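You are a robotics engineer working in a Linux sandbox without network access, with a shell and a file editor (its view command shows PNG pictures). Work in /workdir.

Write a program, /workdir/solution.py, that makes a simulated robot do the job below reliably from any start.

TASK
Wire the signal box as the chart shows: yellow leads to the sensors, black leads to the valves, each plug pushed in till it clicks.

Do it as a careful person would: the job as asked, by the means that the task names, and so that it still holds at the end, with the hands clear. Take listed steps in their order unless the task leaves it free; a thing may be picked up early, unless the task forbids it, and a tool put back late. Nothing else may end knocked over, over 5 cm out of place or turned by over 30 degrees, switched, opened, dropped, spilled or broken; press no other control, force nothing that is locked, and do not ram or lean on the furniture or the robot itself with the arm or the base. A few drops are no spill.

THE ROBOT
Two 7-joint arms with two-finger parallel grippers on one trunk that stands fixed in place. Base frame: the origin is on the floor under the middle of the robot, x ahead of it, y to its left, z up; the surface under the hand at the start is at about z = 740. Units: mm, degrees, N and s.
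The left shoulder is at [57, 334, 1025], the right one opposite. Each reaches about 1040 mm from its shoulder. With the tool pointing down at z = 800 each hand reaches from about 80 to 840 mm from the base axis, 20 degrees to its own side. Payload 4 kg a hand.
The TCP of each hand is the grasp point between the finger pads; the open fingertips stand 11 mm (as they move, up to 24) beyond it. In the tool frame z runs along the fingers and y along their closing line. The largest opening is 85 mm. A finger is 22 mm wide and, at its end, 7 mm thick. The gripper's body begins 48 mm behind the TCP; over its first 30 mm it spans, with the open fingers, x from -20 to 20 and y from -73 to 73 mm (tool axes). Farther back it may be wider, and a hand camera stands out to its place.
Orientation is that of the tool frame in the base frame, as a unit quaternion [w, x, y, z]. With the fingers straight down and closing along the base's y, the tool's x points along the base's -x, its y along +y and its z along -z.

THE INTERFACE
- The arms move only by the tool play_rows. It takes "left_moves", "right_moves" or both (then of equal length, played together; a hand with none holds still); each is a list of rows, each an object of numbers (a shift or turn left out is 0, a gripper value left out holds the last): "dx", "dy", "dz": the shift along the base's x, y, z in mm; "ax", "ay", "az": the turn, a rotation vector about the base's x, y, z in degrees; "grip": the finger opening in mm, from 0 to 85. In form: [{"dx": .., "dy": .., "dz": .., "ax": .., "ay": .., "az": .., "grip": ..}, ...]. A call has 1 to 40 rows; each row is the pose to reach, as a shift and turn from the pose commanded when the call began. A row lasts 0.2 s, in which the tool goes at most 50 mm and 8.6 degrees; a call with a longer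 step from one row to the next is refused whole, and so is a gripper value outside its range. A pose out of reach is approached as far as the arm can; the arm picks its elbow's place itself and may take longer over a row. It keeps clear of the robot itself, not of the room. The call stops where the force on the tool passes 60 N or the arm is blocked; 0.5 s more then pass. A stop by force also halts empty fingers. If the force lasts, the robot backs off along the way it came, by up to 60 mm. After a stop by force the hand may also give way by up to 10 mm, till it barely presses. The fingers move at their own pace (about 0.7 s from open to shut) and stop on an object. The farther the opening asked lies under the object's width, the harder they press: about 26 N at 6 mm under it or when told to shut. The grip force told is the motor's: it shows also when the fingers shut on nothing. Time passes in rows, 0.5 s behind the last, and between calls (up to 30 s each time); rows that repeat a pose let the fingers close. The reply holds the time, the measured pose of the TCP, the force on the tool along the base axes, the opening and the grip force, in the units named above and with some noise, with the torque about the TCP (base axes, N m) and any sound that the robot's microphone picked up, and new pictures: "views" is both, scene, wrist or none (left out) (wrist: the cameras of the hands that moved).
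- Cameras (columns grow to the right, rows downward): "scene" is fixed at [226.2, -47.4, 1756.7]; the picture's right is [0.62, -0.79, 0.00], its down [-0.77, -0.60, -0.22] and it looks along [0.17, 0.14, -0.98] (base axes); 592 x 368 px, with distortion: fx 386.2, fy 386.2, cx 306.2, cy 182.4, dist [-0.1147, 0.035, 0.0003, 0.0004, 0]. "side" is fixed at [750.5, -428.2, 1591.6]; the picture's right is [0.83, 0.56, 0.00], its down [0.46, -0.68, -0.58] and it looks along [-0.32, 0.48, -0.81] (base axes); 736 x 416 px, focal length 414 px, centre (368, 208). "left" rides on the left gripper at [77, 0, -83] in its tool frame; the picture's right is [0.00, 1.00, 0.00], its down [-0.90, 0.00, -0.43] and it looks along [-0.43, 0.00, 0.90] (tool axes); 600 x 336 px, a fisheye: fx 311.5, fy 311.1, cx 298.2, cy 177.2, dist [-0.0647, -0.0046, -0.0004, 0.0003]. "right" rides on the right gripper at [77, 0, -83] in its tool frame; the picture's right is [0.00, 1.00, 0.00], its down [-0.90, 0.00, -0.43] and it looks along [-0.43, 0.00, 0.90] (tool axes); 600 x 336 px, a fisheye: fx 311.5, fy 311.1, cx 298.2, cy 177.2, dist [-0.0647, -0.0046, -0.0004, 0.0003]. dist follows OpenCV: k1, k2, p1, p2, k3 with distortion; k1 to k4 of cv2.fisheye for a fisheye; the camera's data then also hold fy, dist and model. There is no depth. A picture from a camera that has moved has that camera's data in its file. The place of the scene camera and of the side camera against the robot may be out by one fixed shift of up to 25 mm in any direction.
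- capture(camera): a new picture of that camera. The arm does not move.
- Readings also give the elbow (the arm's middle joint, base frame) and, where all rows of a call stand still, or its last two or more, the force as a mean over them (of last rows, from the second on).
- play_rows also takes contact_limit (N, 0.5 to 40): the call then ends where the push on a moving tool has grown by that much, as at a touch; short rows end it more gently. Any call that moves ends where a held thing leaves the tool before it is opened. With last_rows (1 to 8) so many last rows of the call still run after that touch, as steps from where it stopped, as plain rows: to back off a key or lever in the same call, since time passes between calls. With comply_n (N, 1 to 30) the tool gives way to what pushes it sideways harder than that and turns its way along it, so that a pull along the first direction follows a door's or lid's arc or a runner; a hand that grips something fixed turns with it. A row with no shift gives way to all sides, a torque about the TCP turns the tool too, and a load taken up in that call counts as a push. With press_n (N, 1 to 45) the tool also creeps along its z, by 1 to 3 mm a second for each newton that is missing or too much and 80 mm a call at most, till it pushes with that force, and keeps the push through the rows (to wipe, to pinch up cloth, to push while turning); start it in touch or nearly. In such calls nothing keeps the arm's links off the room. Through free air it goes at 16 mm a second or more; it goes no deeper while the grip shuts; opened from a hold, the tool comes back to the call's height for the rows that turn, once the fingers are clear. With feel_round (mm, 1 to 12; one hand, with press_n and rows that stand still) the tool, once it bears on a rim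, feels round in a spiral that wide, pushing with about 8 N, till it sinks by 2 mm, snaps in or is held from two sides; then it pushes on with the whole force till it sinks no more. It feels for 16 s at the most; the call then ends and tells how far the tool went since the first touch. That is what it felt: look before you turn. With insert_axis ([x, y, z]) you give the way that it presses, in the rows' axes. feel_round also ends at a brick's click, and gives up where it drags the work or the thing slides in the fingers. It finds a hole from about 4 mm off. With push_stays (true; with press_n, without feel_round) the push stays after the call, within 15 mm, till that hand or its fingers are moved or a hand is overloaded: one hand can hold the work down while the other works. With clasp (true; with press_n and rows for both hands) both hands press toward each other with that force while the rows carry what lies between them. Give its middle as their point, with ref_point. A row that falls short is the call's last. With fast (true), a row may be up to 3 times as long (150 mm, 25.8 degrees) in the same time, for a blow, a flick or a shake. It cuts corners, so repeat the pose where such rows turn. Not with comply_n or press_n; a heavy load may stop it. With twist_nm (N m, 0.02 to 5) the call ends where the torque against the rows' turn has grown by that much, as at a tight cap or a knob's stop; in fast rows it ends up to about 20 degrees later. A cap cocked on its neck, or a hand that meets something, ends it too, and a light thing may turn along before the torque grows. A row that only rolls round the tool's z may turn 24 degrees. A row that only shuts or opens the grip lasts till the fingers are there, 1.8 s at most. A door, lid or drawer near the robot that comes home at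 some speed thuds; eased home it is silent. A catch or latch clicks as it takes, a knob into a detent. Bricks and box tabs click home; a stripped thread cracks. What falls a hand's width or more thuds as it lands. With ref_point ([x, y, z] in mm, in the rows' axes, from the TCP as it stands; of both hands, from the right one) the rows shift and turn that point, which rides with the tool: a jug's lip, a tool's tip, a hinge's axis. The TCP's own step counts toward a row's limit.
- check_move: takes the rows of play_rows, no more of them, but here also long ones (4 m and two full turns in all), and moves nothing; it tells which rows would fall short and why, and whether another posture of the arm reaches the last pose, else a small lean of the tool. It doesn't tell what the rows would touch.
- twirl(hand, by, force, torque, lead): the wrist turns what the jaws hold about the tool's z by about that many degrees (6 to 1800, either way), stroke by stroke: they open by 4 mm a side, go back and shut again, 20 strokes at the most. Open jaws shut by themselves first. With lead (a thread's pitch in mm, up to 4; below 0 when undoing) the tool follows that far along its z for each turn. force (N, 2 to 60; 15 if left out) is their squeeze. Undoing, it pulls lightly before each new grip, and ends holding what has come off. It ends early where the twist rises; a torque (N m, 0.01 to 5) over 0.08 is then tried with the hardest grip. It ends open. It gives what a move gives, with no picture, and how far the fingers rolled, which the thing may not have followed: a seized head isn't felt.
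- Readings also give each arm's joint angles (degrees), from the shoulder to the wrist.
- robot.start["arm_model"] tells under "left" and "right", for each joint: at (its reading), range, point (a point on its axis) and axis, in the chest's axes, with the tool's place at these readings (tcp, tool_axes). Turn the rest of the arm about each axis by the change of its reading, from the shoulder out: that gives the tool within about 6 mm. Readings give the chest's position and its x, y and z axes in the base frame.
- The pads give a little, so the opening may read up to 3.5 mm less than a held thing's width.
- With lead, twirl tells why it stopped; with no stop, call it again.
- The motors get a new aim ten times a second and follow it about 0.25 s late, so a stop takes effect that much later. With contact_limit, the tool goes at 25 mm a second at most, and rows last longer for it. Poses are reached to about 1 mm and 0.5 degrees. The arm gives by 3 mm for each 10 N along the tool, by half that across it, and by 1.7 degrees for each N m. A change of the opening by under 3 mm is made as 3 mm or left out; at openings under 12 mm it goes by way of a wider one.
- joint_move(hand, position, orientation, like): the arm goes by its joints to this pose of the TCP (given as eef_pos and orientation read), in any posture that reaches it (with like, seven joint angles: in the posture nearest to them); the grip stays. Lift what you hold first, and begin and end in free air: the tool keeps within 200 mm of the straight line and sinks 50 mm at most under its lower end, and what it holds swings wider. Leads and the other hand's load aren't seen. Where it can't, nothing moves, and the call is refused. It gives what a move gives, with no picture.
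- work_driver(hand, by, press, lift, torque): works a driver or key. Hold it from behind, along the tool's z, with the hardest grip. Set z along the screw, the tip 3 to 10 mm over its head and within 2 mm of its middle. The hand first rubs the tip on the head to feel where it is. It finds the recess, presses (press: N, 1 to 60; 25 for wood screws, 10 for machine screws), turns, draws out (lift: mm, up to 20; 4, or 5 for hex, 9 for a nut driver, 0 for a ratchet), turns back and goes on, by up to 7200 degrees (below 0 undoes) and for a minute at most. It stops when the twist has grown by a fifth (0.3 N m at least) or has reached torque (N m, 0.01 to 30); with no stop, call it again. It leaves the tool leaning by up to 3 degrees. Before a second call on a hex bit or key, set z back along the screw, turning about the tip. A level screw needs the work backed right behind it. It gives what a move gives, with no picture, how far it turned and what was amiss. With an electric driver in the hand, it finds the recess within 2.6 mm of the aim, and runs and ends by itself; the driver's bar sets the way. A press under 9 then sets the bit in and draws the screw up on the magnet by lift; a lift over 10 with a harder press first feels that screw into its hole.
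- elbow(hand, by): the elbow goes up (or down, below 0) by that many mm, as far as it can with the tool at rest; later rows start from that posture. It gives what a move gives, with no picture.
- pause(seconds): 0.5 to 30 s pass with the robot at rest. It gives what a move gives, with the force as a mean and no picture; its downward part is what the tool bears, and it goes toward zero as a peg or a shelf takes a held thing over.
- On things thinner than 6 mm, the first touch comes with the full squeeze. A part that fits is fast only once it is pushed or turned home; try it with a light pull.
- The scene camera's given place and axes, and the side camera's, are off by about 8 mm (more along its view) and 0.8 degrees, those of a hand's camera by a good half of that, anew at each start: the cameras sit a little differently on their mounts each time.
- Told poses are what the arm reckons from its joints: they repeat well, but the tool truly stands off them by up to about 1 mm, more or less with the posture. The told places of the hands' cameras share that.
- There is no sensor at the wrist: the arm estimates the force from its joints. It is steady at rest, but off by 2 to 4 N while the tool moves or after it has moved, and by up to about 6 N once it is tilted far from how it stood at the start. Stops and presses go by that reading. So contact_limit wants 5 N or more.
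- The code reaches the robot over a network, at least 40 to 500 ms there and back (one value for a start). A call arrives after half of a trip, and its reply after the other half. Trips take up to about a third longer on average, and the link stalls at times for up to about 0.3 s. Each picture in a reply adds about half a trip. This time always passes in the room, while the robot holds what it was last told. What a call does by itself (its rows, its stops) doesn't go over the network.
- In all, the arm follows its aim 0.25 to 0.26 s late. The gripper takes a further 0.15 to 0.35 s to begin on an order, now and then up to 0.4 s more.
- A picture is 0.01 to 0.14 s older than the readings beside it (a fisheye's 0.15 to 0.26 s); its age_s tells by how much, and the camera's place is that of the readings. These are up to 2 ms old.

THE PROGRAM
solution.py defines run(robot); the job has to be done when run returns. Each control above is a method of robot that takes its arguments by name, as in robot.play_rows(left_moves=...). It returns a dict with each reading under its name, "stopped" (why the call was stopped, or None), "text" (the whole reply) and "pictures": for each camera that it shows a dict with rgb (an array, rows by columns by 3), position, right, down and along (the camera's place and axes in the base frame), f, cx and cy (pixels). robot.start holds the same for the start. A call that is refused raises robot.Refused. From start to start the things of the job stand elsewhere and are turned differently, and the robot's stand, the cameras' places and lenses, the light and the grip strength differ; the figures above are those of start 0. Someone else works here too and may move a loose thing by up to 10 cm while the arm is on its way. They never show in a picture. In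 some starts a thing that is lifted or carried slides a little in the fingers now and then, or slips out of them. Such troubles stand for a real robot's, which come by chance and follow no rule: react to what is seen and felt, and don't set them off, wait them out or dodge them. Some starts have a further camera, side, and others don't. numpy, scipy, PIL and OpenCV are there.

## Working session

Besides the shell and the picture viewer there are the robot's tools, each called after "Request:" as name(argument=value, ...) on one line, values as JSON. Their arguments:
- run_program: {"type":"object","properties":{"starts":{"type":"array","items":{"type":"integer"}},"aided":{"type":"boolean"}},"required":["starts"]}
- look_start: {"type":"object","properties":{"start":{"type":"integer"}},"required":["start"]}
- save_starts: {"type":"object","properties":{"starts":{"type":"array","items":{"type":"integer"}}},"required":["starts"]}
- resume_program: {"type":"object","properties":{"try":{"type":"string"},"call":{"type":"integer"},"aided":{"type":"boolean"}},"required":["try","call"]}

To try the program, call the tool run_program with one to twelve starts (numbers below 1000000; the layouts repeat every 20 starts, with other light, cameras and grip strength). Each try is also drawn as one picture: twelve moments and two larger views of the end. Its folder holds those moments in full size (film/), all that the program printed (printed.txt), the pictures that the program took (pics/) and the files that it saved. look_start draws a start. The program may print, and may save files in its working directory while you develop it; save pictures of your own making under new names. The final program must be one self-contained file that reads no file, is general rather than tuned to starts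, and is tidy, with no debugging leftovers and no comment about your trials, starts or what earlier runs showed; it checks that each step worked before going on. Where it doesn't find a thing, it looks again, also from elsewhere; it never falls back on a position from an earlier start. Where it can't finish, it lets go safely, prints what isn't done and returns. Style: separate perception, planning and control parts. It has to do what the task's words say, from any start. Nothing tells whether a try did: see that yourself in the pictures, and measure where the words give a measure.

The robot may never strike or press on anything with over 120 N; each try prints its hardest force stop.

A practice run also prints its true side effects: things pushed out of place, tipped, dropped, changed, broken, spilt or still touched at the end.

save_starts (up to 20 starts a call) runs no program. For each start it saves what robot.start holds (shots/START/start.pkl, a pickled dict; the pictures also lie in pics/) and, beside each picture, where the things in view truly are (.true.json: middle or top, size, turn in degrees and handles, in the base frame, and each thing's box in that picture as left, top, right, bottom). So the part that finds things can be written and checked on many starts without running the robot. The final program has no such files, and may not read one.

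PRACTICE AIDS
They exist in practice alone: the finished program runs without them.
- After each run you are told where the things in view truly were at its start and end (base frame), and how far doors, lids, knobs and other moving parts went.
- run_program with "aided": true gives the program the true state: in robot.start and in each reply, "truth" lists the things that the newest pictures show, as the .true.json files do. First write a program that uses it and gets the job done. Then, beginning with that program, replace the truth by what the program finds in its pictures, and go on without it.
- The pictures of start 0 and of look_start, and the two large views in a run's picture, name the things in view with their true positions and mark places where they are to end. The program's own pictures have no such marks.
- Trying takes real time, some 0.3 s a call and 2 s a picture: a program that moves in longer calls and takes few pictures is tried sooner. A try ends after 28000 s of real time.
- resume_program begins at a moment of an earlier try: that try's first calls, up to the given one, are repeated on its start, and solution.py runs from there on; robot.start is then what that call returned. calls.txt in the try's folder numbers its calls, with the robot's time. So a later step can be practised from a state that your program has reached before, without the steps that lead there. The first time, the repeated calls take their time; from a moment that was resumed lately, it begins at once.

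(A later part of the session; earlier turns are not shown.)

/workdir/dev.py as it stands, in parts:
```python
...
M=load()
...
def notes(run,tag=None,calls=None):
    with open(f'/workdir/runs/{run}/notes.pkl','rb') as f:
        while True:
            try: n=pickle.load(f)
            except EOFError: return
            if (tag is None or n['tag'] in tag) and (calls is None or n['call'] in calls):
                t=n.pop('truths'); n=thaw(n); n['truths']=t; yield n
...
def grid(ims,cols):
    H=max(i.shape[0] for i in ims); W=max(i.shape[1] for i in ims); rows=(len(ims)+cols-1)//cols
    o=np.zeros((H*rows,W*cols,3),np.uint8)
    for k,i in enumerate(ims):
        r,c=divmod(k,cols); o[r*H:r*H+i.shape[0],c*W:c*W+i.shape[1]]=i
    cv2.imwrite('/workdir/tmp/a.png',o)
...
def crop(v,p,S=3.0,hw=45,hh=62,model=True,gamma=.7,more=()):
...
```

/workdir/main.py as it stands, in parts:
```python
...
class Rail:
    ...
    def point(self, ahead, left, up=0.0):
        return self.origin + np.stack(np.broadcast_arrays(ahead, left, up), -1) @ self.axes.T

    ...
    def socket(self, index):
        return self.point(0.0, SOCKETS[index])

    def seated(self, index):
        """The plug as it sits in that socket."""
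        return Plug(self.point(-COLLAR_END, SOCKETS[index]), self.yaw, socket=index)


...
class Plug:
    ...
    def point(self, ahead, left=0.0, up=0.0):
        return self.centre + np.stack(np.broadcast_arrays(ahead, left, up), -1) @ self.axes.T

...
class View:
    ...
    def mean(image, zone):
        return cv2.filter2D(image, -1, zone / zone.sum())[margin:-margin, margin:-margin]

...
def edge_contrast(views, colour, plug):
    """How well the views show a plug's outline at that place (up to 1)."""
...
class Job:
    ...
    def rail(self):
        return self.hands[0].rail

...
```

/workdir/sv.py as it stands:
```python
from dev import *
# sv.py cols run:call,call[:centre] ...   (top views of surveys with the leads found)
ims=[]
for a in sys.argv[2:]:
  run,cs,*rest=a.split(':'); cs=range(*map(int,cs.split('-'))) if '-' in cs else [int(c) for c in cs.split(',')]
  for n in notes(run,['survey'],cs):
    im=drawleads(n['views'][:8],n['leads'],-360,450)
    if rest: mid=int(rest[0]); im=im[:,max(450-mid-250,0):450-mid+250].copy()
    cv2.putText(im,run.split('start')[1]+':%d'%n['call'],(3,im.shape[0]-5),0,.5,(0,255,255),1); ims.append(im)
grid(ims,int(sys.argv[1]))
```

```bash
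cd /workdir; cat runs/014_start4/log.txt | grep -v "^ *[0-9]* \(plan\|SEATED\|left\|right\)" | cut -c1-130 | head -120; ls runs/014_start4/pics | wc -l;  ls runs/014_start4/pics | head -30
```

```text
  4 survey 8 [] [7.5, 7.5, 7.5]
  5 STEP black [-130.0 -245.0] -17.94 to 8 right 1.00
  8 grasp 8.13 13.00 -1.00 4 from [46.0 -8.0] score 0.46 6.65
  8 BLOCKED there is no room for the fingers
 12 TUG right 8.93 2.03 [-271.8 -225.1] to [-299.5 -213.4]
 15 down [-0.4 0.6 0.1] [-0.2 -1.7 2.0] 13.30
 17 width 3.70 [29.0]
 26 survey 8 [] [7.4, 7.9, 7.8]
 27 STEP black [-160.0 -241.0] -23.94 to 9 right 0.78
 30 grasp 6.48 13.00 -1.00 2 from [67.0 -0.0] score 0.66 6.74
 33 down [-0.1 -0.3 0.7] [-1.7 -0.1 1.0] 12.60
 36 combed [0.2 -0.1 0.6] [0.9 -1.8 1.7]
 38 width 14.10 [28.4]
 42 BLOCKED the fingers do not shut on the right thing
 46 TROUBLE the cable cannot be pulled anywhere
 50 survey 8 [] [7.3, 8.9, 8.6]
 51 STEP yellow [-89.0 196.0] 48.06 to 4 left 1.30
 54 grasp 2.67 21.00 -1.00 6 from [-0.0 8.0] score 0.84 6.52
 57 down [0.3 0.5 -0.0] [-1.1 -0.1 0.1] 21.10
 59 width 12.90 [28.8]
 66 push 0 over 3.57 short -0.08 force 11.31 snap
 74 survey 8 [] [8.2, 7.6, 8.4]
 75 STEP yellow [-112.0 246.0] 42.06 to 2 left 0.62
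 78 grasp 6.15 13.00 -1.00 0 from [-30.4 7.6] score 0.68 6.36
 81 down [0.5 -0.3 0.2] [-1.2 -1.2 1.4] 12.90
 84 combed [-0.2 -0.2 -0.4] [-1.8 -0.7 -0.8]
 86 width 12.90 [28.5]
 93 push 0 over 5.32 short -0.48 force 10.32 snap
101 survey 8 [] [8.0, 8.4]
102 STEP black [-148.0 -246.0] -5.94 to 13 right 0.37
105 grasp 0.00 21.00 -1.00 2 from [0.0 0.0] score 0.79 6.53
108 down [-0.1 -0.4 -0.4] [-0.6 -0.4 1.5] 20.70
109 width 12.90 [28.8]
115 push 0 over 5.81 short -1.03 force 10.57 snap
123 survey 8 [] [7.5, 8.2]
124 STEP black [-153.0 -224.0] -35.94 to 8 right 1.00
127 grasp 4.74 13.00 -1.00 2 from [67.0 -0.0] score 0.59 6.64
130 down [0.4 -0.3 0.1] [0.6 0.1 0.9] 13.70
133 combed [0.2 -0.4 0.2] [1.6 -0.1 0.2]
135 width 0.00 [20.6]
139 HEARD thud
139 BLOCKED the fingers do not shut on the right thing
143 TUG right 19.39 13.97 [-188.0 -206.7] to [-188.7 -175.0]
146 down [0.8 0.1 2.9] [-0.5 -1.1 8.1] 8.90
150 TROUBLE something is under the fingers
154 survey 8 [] [6.9, 8.4]
155 STEP black [-149.0 -130.0] 24.06 to 8 right 1.00
158 grasp 6.08 21.00 -4.50 6 from [0.0 0.0] score 0.61 6.70
161 down [0.1 0.2 0.0] [0.9 -0.4 0.4] 20.70
162 width 12.90 [29.5]
168 push 0 over 5.62 short -1.53 force 9.37 snap
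174 survey 4 [] [7.6]
175 STEP black [-177.0 -279.0] -95.94 to 9 right 0.78
178 grasp 0.48 21.00 -1.00 4 from [0.0 0.0] score 0.77 6.52
181 down [0.8 -0.1 3.3] [-1.7 -1.1 6.1] 20.70
182 width 12.90 [28.7]
188 push 0 over 4.78 short -0.68 force 11.11 snap
198 survey 12 ['black'] [88.5]
199 STEP black [-91.0 -205.0] -101.94 to 11 right 0.49
202 TROUBLE the plug is not where it was seen
208 survey 12 ['black'] [89.7]
209 STEP black [-92.0 -206.0] -101.94 to 11 right 0.49
212 BLOCKED the plug is not where it was seen
216 TROUBLE the cable cannot be pulled anywhere
222 survey 12 ['black'] [90.7]
223 STEP black [-91.0 -205.0] -101.94 to 11 right 0.49
226 BLOCKED the plug is not where it was seen
230 TROUBLE the cable cannot be pulled anywhere
236 survey 12 ['black'] [92.2]
237 STEP black [-92.0 -205.0] -101.94 to 11 right 0.49
240 grasp 4.07 17.00 -1.00 2 from [0.0 -15.0] score 0.57 9.59
243 down [0.2 0.3 -0.3] [-1.0 -1.2 1.0] 16.30
245 width 12.90 [28.9]
251 push 0 over -0.82 short 8.12 force 20.88 
255 push 2.50 over 1.10 short 6.72 force 21.94 
259 push -2.50 over 0.59 short 7.52 force 21.54 
270 push -3.90 over 6.31 short -1.28 force 17.62 snap
276 gaps {0: np.float64(-0.5), 5: np.float64(0.0), 1: np.float64(0.0), 7: np.float64(-0.5), 2: np.float64(-0.5), 4: np.float64(0.0
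282 survey 12 ['black'] [150.7]
283 STEP black [-402.0 254.0] 138.06 to 12 left 40.00
283 BLOCKED no hand can bring the plug to its socket from there
287 TROUBLE the cable cannot be pulled anywhere
287 STRAIGHTEN left [-18.9 35.2 -54.1 128.7 62.9 14.9 -23.8]
289 [-73.1 36.3 -90.6 86.3 36.4 93.4 164.9]
289 Traceback (most recent call last):
  File "solution.py", line 1653, in run
    try: _run(_Rec(robot))
         ~~~~^^^^^^^^^^^^^
  File "solution.py", line 1680, in _run
    job.do()
    ~~~~~~^^
  File "solution.py", line 1607, in do
    self.wire_up()
    ~~~~~~~~~~~~^^
  File "solution.py", line 1587, in wire_up
    hand.straighten()
    ~~~~~~~~~~~~~~~^^
  File "solution.py", line 1293, in straighten
    log(self.read("joint angles"))
    ~~~^^^^^^^^^^^^^^^^^^^^^^^^^^^
  File "solution.py", line 1677, in log
    if a[0]=="STEP": state["hand"]=a[6]
       ^^^^^^^^^^^^
ValueError: The truth value of an array with more than one element is ambiguous. Use a.any() or a.all()

404
236_left.json
236_left.png
236_right.json
236_right.png
237_left.json
237_left.png
237_right.json
237_right.png
238_left.json
238_left.png
238_right.json
238_right.png
239_left.json
239_left.png
239_right.json
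239_right.png
241_left.json
241_left.png
241_right.json
241_right.png
243_right.json
243_right.png
244_right.json
244_right.png
245_right.json
245_right.png
246_right.json
246_right.png
247_right.json
247_right.png
```

```bash
cd /workdir && python sv.py 3 014_start4:26,50,101,123,154,174,198,236,282:-180; cp tmp/a.png tmp/b.png; ls runs/014_start4/pics | grep png | tr '\n' ' ' | cut -c1-2500; sed -n '1,3p;30,42p' runs/014_start4/calls.txt
```

```text
236_left.png 236_right.png 237_left.png 237_right.png 238_left.png 238_right.png 239_left.png 239_right.png 241_left.png 241_right.png 243_right.png 244_right.png 245_right.png 246_right.png 247_right.png 248_right.png 249_right.png 254_right.png 256_right.png 261_left.png 261_right.png 262_left.png 262_right.png 263_left.png 263_right.png 264_left.png 264_right.png 267_right.png 268_right.png 269_right.png 273_right.png 276_right.png 278_right.png 282_right.png 284_right.png 285_right.png 286_right.png 287_left.png 287_right.png 288_left.png 288_right.png 289_left.png 289_right.png 290_left.png 290_right.png 292_left.png 293_left.png 294_left.png 299_left.png 301_left.png 312_left.png 312_right.png 313_left.png 313_right.png 314_left.png 314_right.png 316_left.png 316_right.png 318_left.png 319_left.png 320_left.png 324_left.png 327_left.png 329_left.png 341_left.png 341_right.png 342_left.png 342_right.png 343_left.png 343_right.png 344_left.png 344_right.png 346_right.png 347_right.png 348_right.png 364_left.png 364_right.png 365_left.png 365_right.png 366_left.png 366_right.png 367_left.png 367_right.png 369_right.png 370_right.png 372_right.png 376_right.png 379_right.png 381_right.png 385_right.png 386_right.png 387_right.png 388_right.png 393_right.png 397_left.png 397_right.png 398_left.png 398_right.png 399_left.png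 399_right.png 400_left.png 400_right.png 402_right.png 403_right.png 404_right.png 420_left.png 420_right.png 421_left.png 421_right.png 423_right.png 424_right.png 425_right.png 441_left.png 441_right.png 442_left.png 442_right.png 443_left.png 443_right.png 444_left.png 444_right.png 445_left.png 445_right.png 446_left.png 446_right.png 448_right.png 449_right.png 450_right.png 451_left.png 451_right.png 452_left.png 452_right.png 453_left.png 453_right.png 454_left.png 454_right.png 456_left.png 456_right.png 457_left.png 457_right.png 459_right.png 460_right.png 461_right.png 462_right.png 463_right.png 464_right.png 465_right.png 466_left.png 466_right.png 467_left.png 467_right.png 468_left.png 468_right.png 469_left.png 469_right.png 470_left.png 470_right.png 471_left.png 471_right.png 474_right.png 475_right.png 476_right.png 477_right.png 478_right.png 479_right.png 480_right.png 481_left.png 481_right.png 482_left.png 482_right.png 483_left.png 483_right.png 484_left.png 484_right.png 485_left.png 485_right.png 486_left.png 486_right.png 488_right.png 489_right.png 490_right.png 495_right.png 497_right.png 526_left.png 526_r
1 5.9 s play_rows
2 8.4 s play_rows
3 10.9 s play_rows
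30 104.8 s play_rows
31 106.0 s play_rows
32 111.1 s play_rows
33 113.6 s play_rows
34 117.8 s play_rows
35 119.7 s play_rows
36 121.8 s play_rows
37 123.6 s play_rows
38 124.9 s play_rows
39 127.2 s play_rows
40 129.8 s play_rows
41 132.7 s play_rows
42 135.0 s play_rows
```

View /workdir/tmp/b.png

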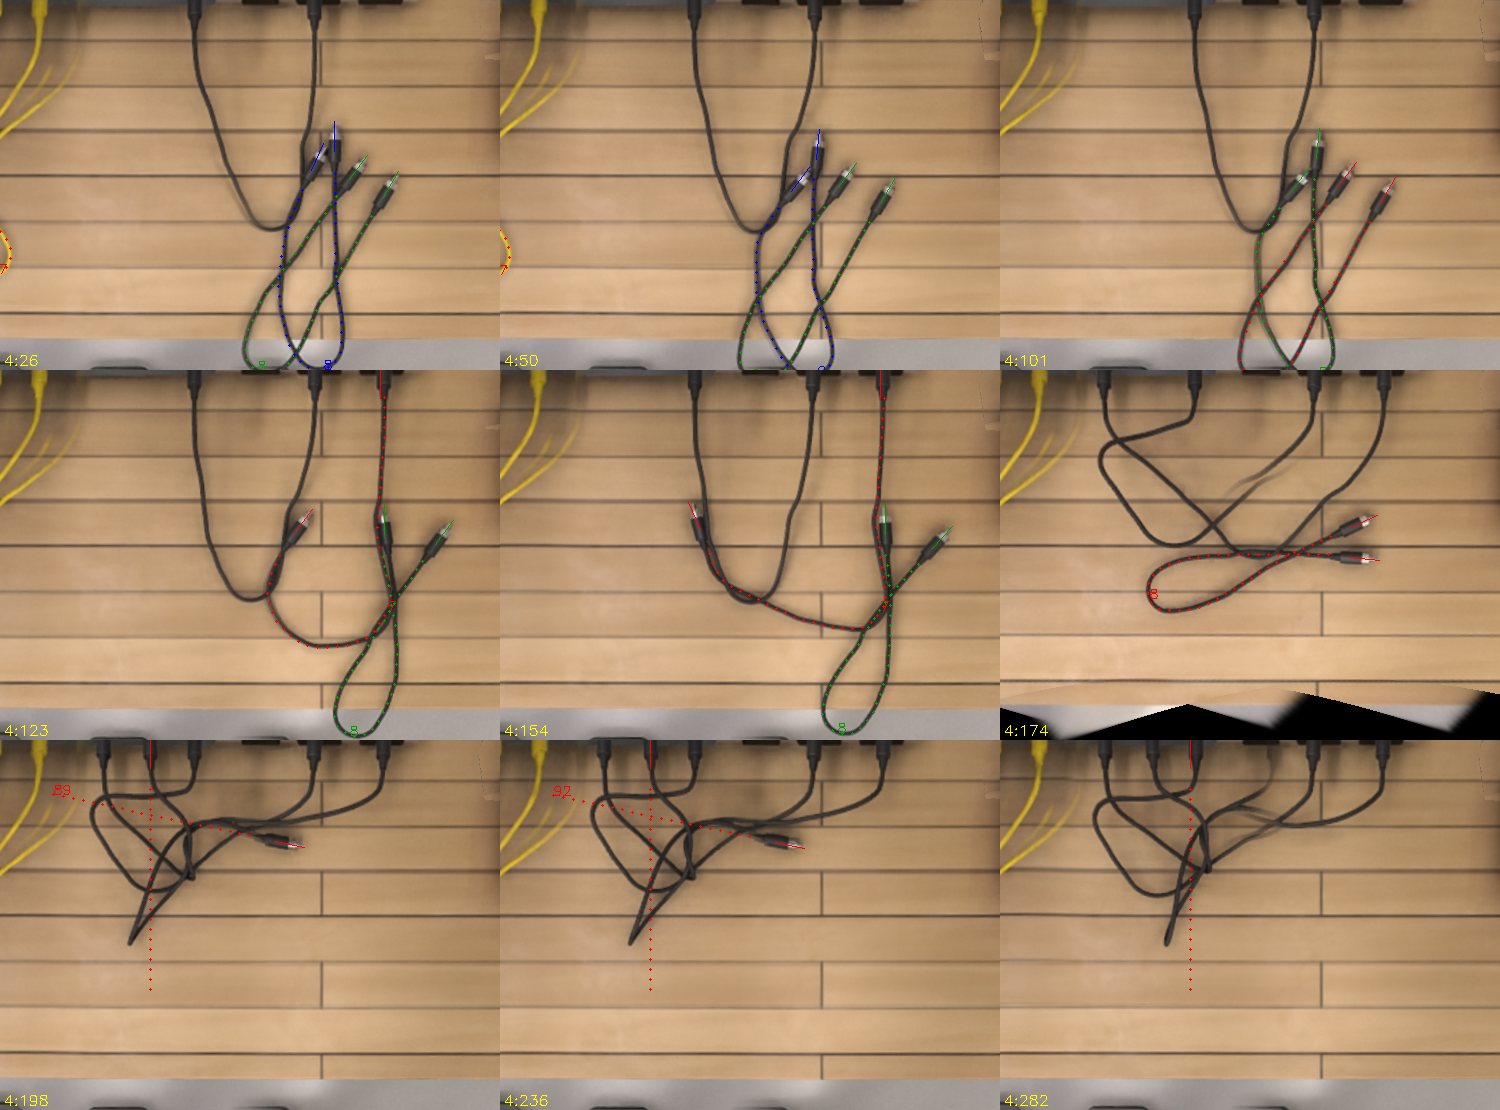

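```bash
cd /workdir && python - <<'E'
from dev import *
ims=[]
for n in "273_right 276_right 278_right 324_left 327_left 329_left 376_right 379_right 381_right".split():
    im=cv2.imread(f"runs/014_start4/pics/{n}.png")[20:250,170:430]; im=(255*(im/255)**.7).astype(np.uint8)
    ims.append(cv2.resize(im,None,fx=2,fy=2,interpolation=cv2.INTER_CUBIC))
grid(ims,3)
E
grep gaps runs/014_start4/log.txt | sed 's/np.float64//g'
```

```text
276 gaps {0: (-0.5), 5: (0.0), 1: (0.0), 7: (-0.5), 2: (-0.5), 4: (0.0), 3: (0.0), 6: (0.0), 9: (0.0), 11: (-0.5), 10: (0.0), 12: None, 8: (-0.5), 13: (-0.5)}
```

View /workdir/tmp/a.png

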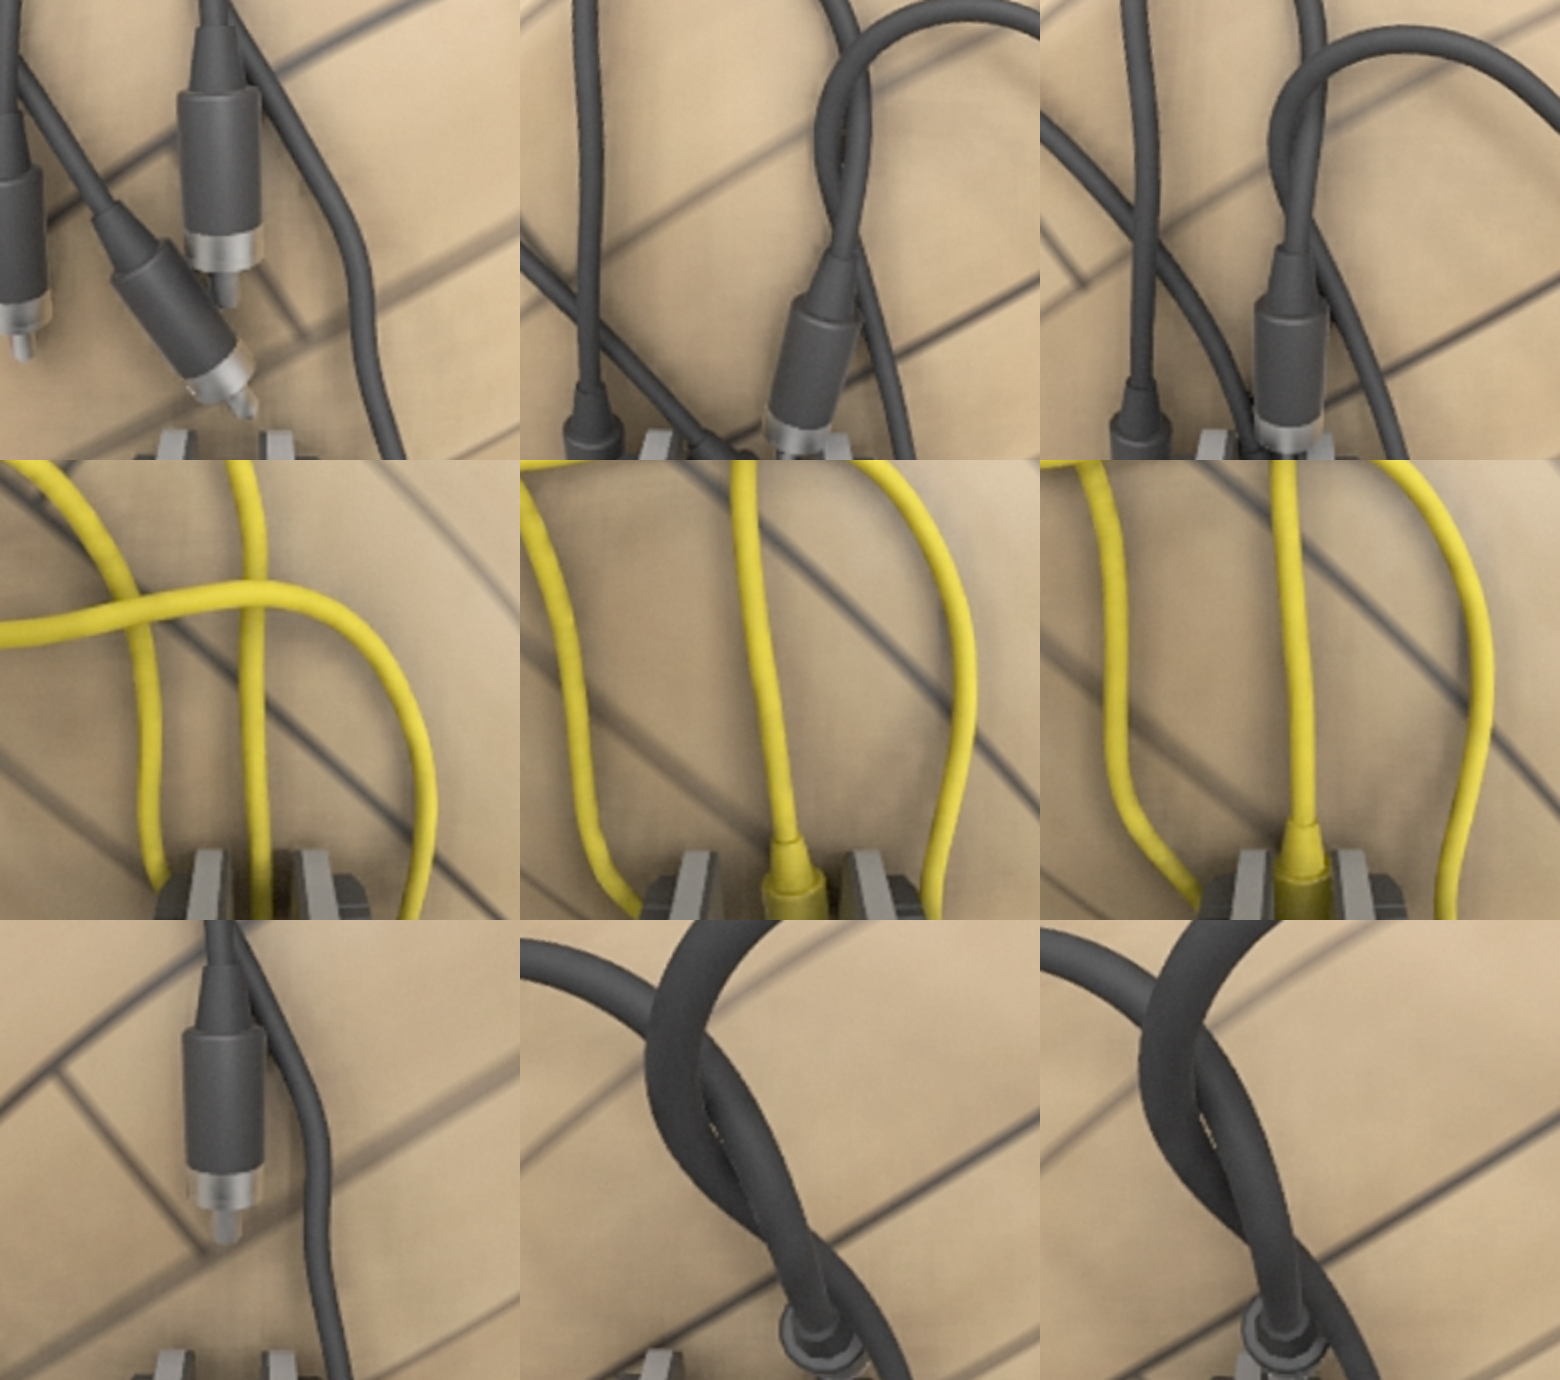

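```bash
cd /workdir && cat > t14.py <<'E'
from dev import *
ims=[]
for r in ("014_start4","013_start3","013_start1","012_start0","012_start9"):
  for n in notes(r,['inspect']):
    V=n['views']; out=[]
    for s in range(14):
        col="yellow" if s<8 else "black"; near=sorted(V,key=lambda v:np.linalg.norm(v.position-v.rail.socket(s)))[:2]
        gaps=np.arange(-2,10.1,.5)
        c=np.array([[M.edge_contrast([v],col,M.Plug(v.rail.seated(s).point(-g),v.rail.yaw)) for v in near] for g in gaps]); k=c.mean(1).argmax()
        out.append("%s%.2f/%.2f"%("*" if s in n['seated'] else " ",*c[k]))
        if r=="014_start4" and s>=8 or r=="013_start3" and s>=11:
            for v in near: ims.append(crop(v,v.rail.seated(s),S=2.4,hw=45,hh=55,model=False))
    print(r,n['call'],' '.join(out))
grid(ims,6)
E
python t14.py
```

```text
014_start4 276 *0.63/0.57 *0.53/0.45 *0.68/0.46 *0.63/0.70 *0.78/0.79 *0.66/0.70 *0.62/0.83 *0.87/0.71 *0.75/0.65 *0.20/0.59 *0.78/0.47 *0.05/0.58 *0.13/0.30 *0.32/0.54
013_start3 320 *0.62/0.48 *0.58/0.42 *0.60/0.38 *0.49/0.63 *0.69/0.76 *0.58/0.68 *0.64/0.76 *0.76/0.81 *0.60/0.66 *0.68/0.54 *0.70/0.42 *0.48/0.39 *0.27/0.37 *0.44/0.36
013_start1 427 *0.62/0.63 *0.60/0.52 *0.62/0.52 *0.61/0.66 *0.61/0.83 *0.61/0.78 *0.62/0.84 *0.68/0.89  0.03/0.04 *0.55/0.53 *0.72/0.43 *0.63/0.60 *0.63/0.41 *0.54/0.50
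013_start1 451 *0.63/0.57 *0.60/0.50 *0.63/0.50 *0.57/0.68 *0.72/0.82 *0.77/0.74 *0.82/0.81 *0.84/0.86 *0.70/0.72 *0.53/0.65 *0.72/0.51 *0.44/0.62 *0.38/0.44 *0.29/0.49
012_start0 202  0.16/0.04  0.17/0.08 *0.65/0.50 *0.61/0.70 *0.75/0.80  0.00/0.00 *0.78/0.72  0.00/0.00 *0.42/0.44 *0.72/0.69  0.06/0.02  0.09/0.08  0.09/0.04 *0.09/0.00
012_start0 331  0.14/0.03 *0.53/0.51 *0.62/0.50 *0.22/0.19 *0.91/0.81  0.00/0.00 *0.82/0.77 *0.78/0.83 *0.35/0.38 *0.66/0.75 *0.75/0.39 *0.55/0.40 *0.46/0.44 *0.52/0.37
012_start0 399 *0.67/0.43 *0.62/0.49 *0.67/0.49 *0.63/0.70 *0.93/0.85 *0.93/0.65 *0.92/0.75 *0.77/0.90 *0.34/0.24 *0.64/0.71 *0.74/0.41 *0.52/0.42 *0.54/0.39 *0.61/0.37
012_start9 312 *0.62/0.61 *0.67/0.53 *0.66/0.58 *0.69/0.73 *0.86/0.70 *0.82/0.55 *0.81/0.72 *0.80/0.90  0.04/0.02 *0.25/0.80 *0.85/0.55 *0.10/0.11 *0.45/0.59  0.09/-0.03
012_start9 391 *0.65/0.45 *0.66/0.42 *0.68/0.39 *0.45/0.70 *0.53/0.54 *0.49/0.42 *0.46/0.55 *0.61/0.59 *0.60/0.75 *0.19/0.56 *0.75/0.54 *0.62/0.53 *0.44/0.56 *0.42/0.60
```

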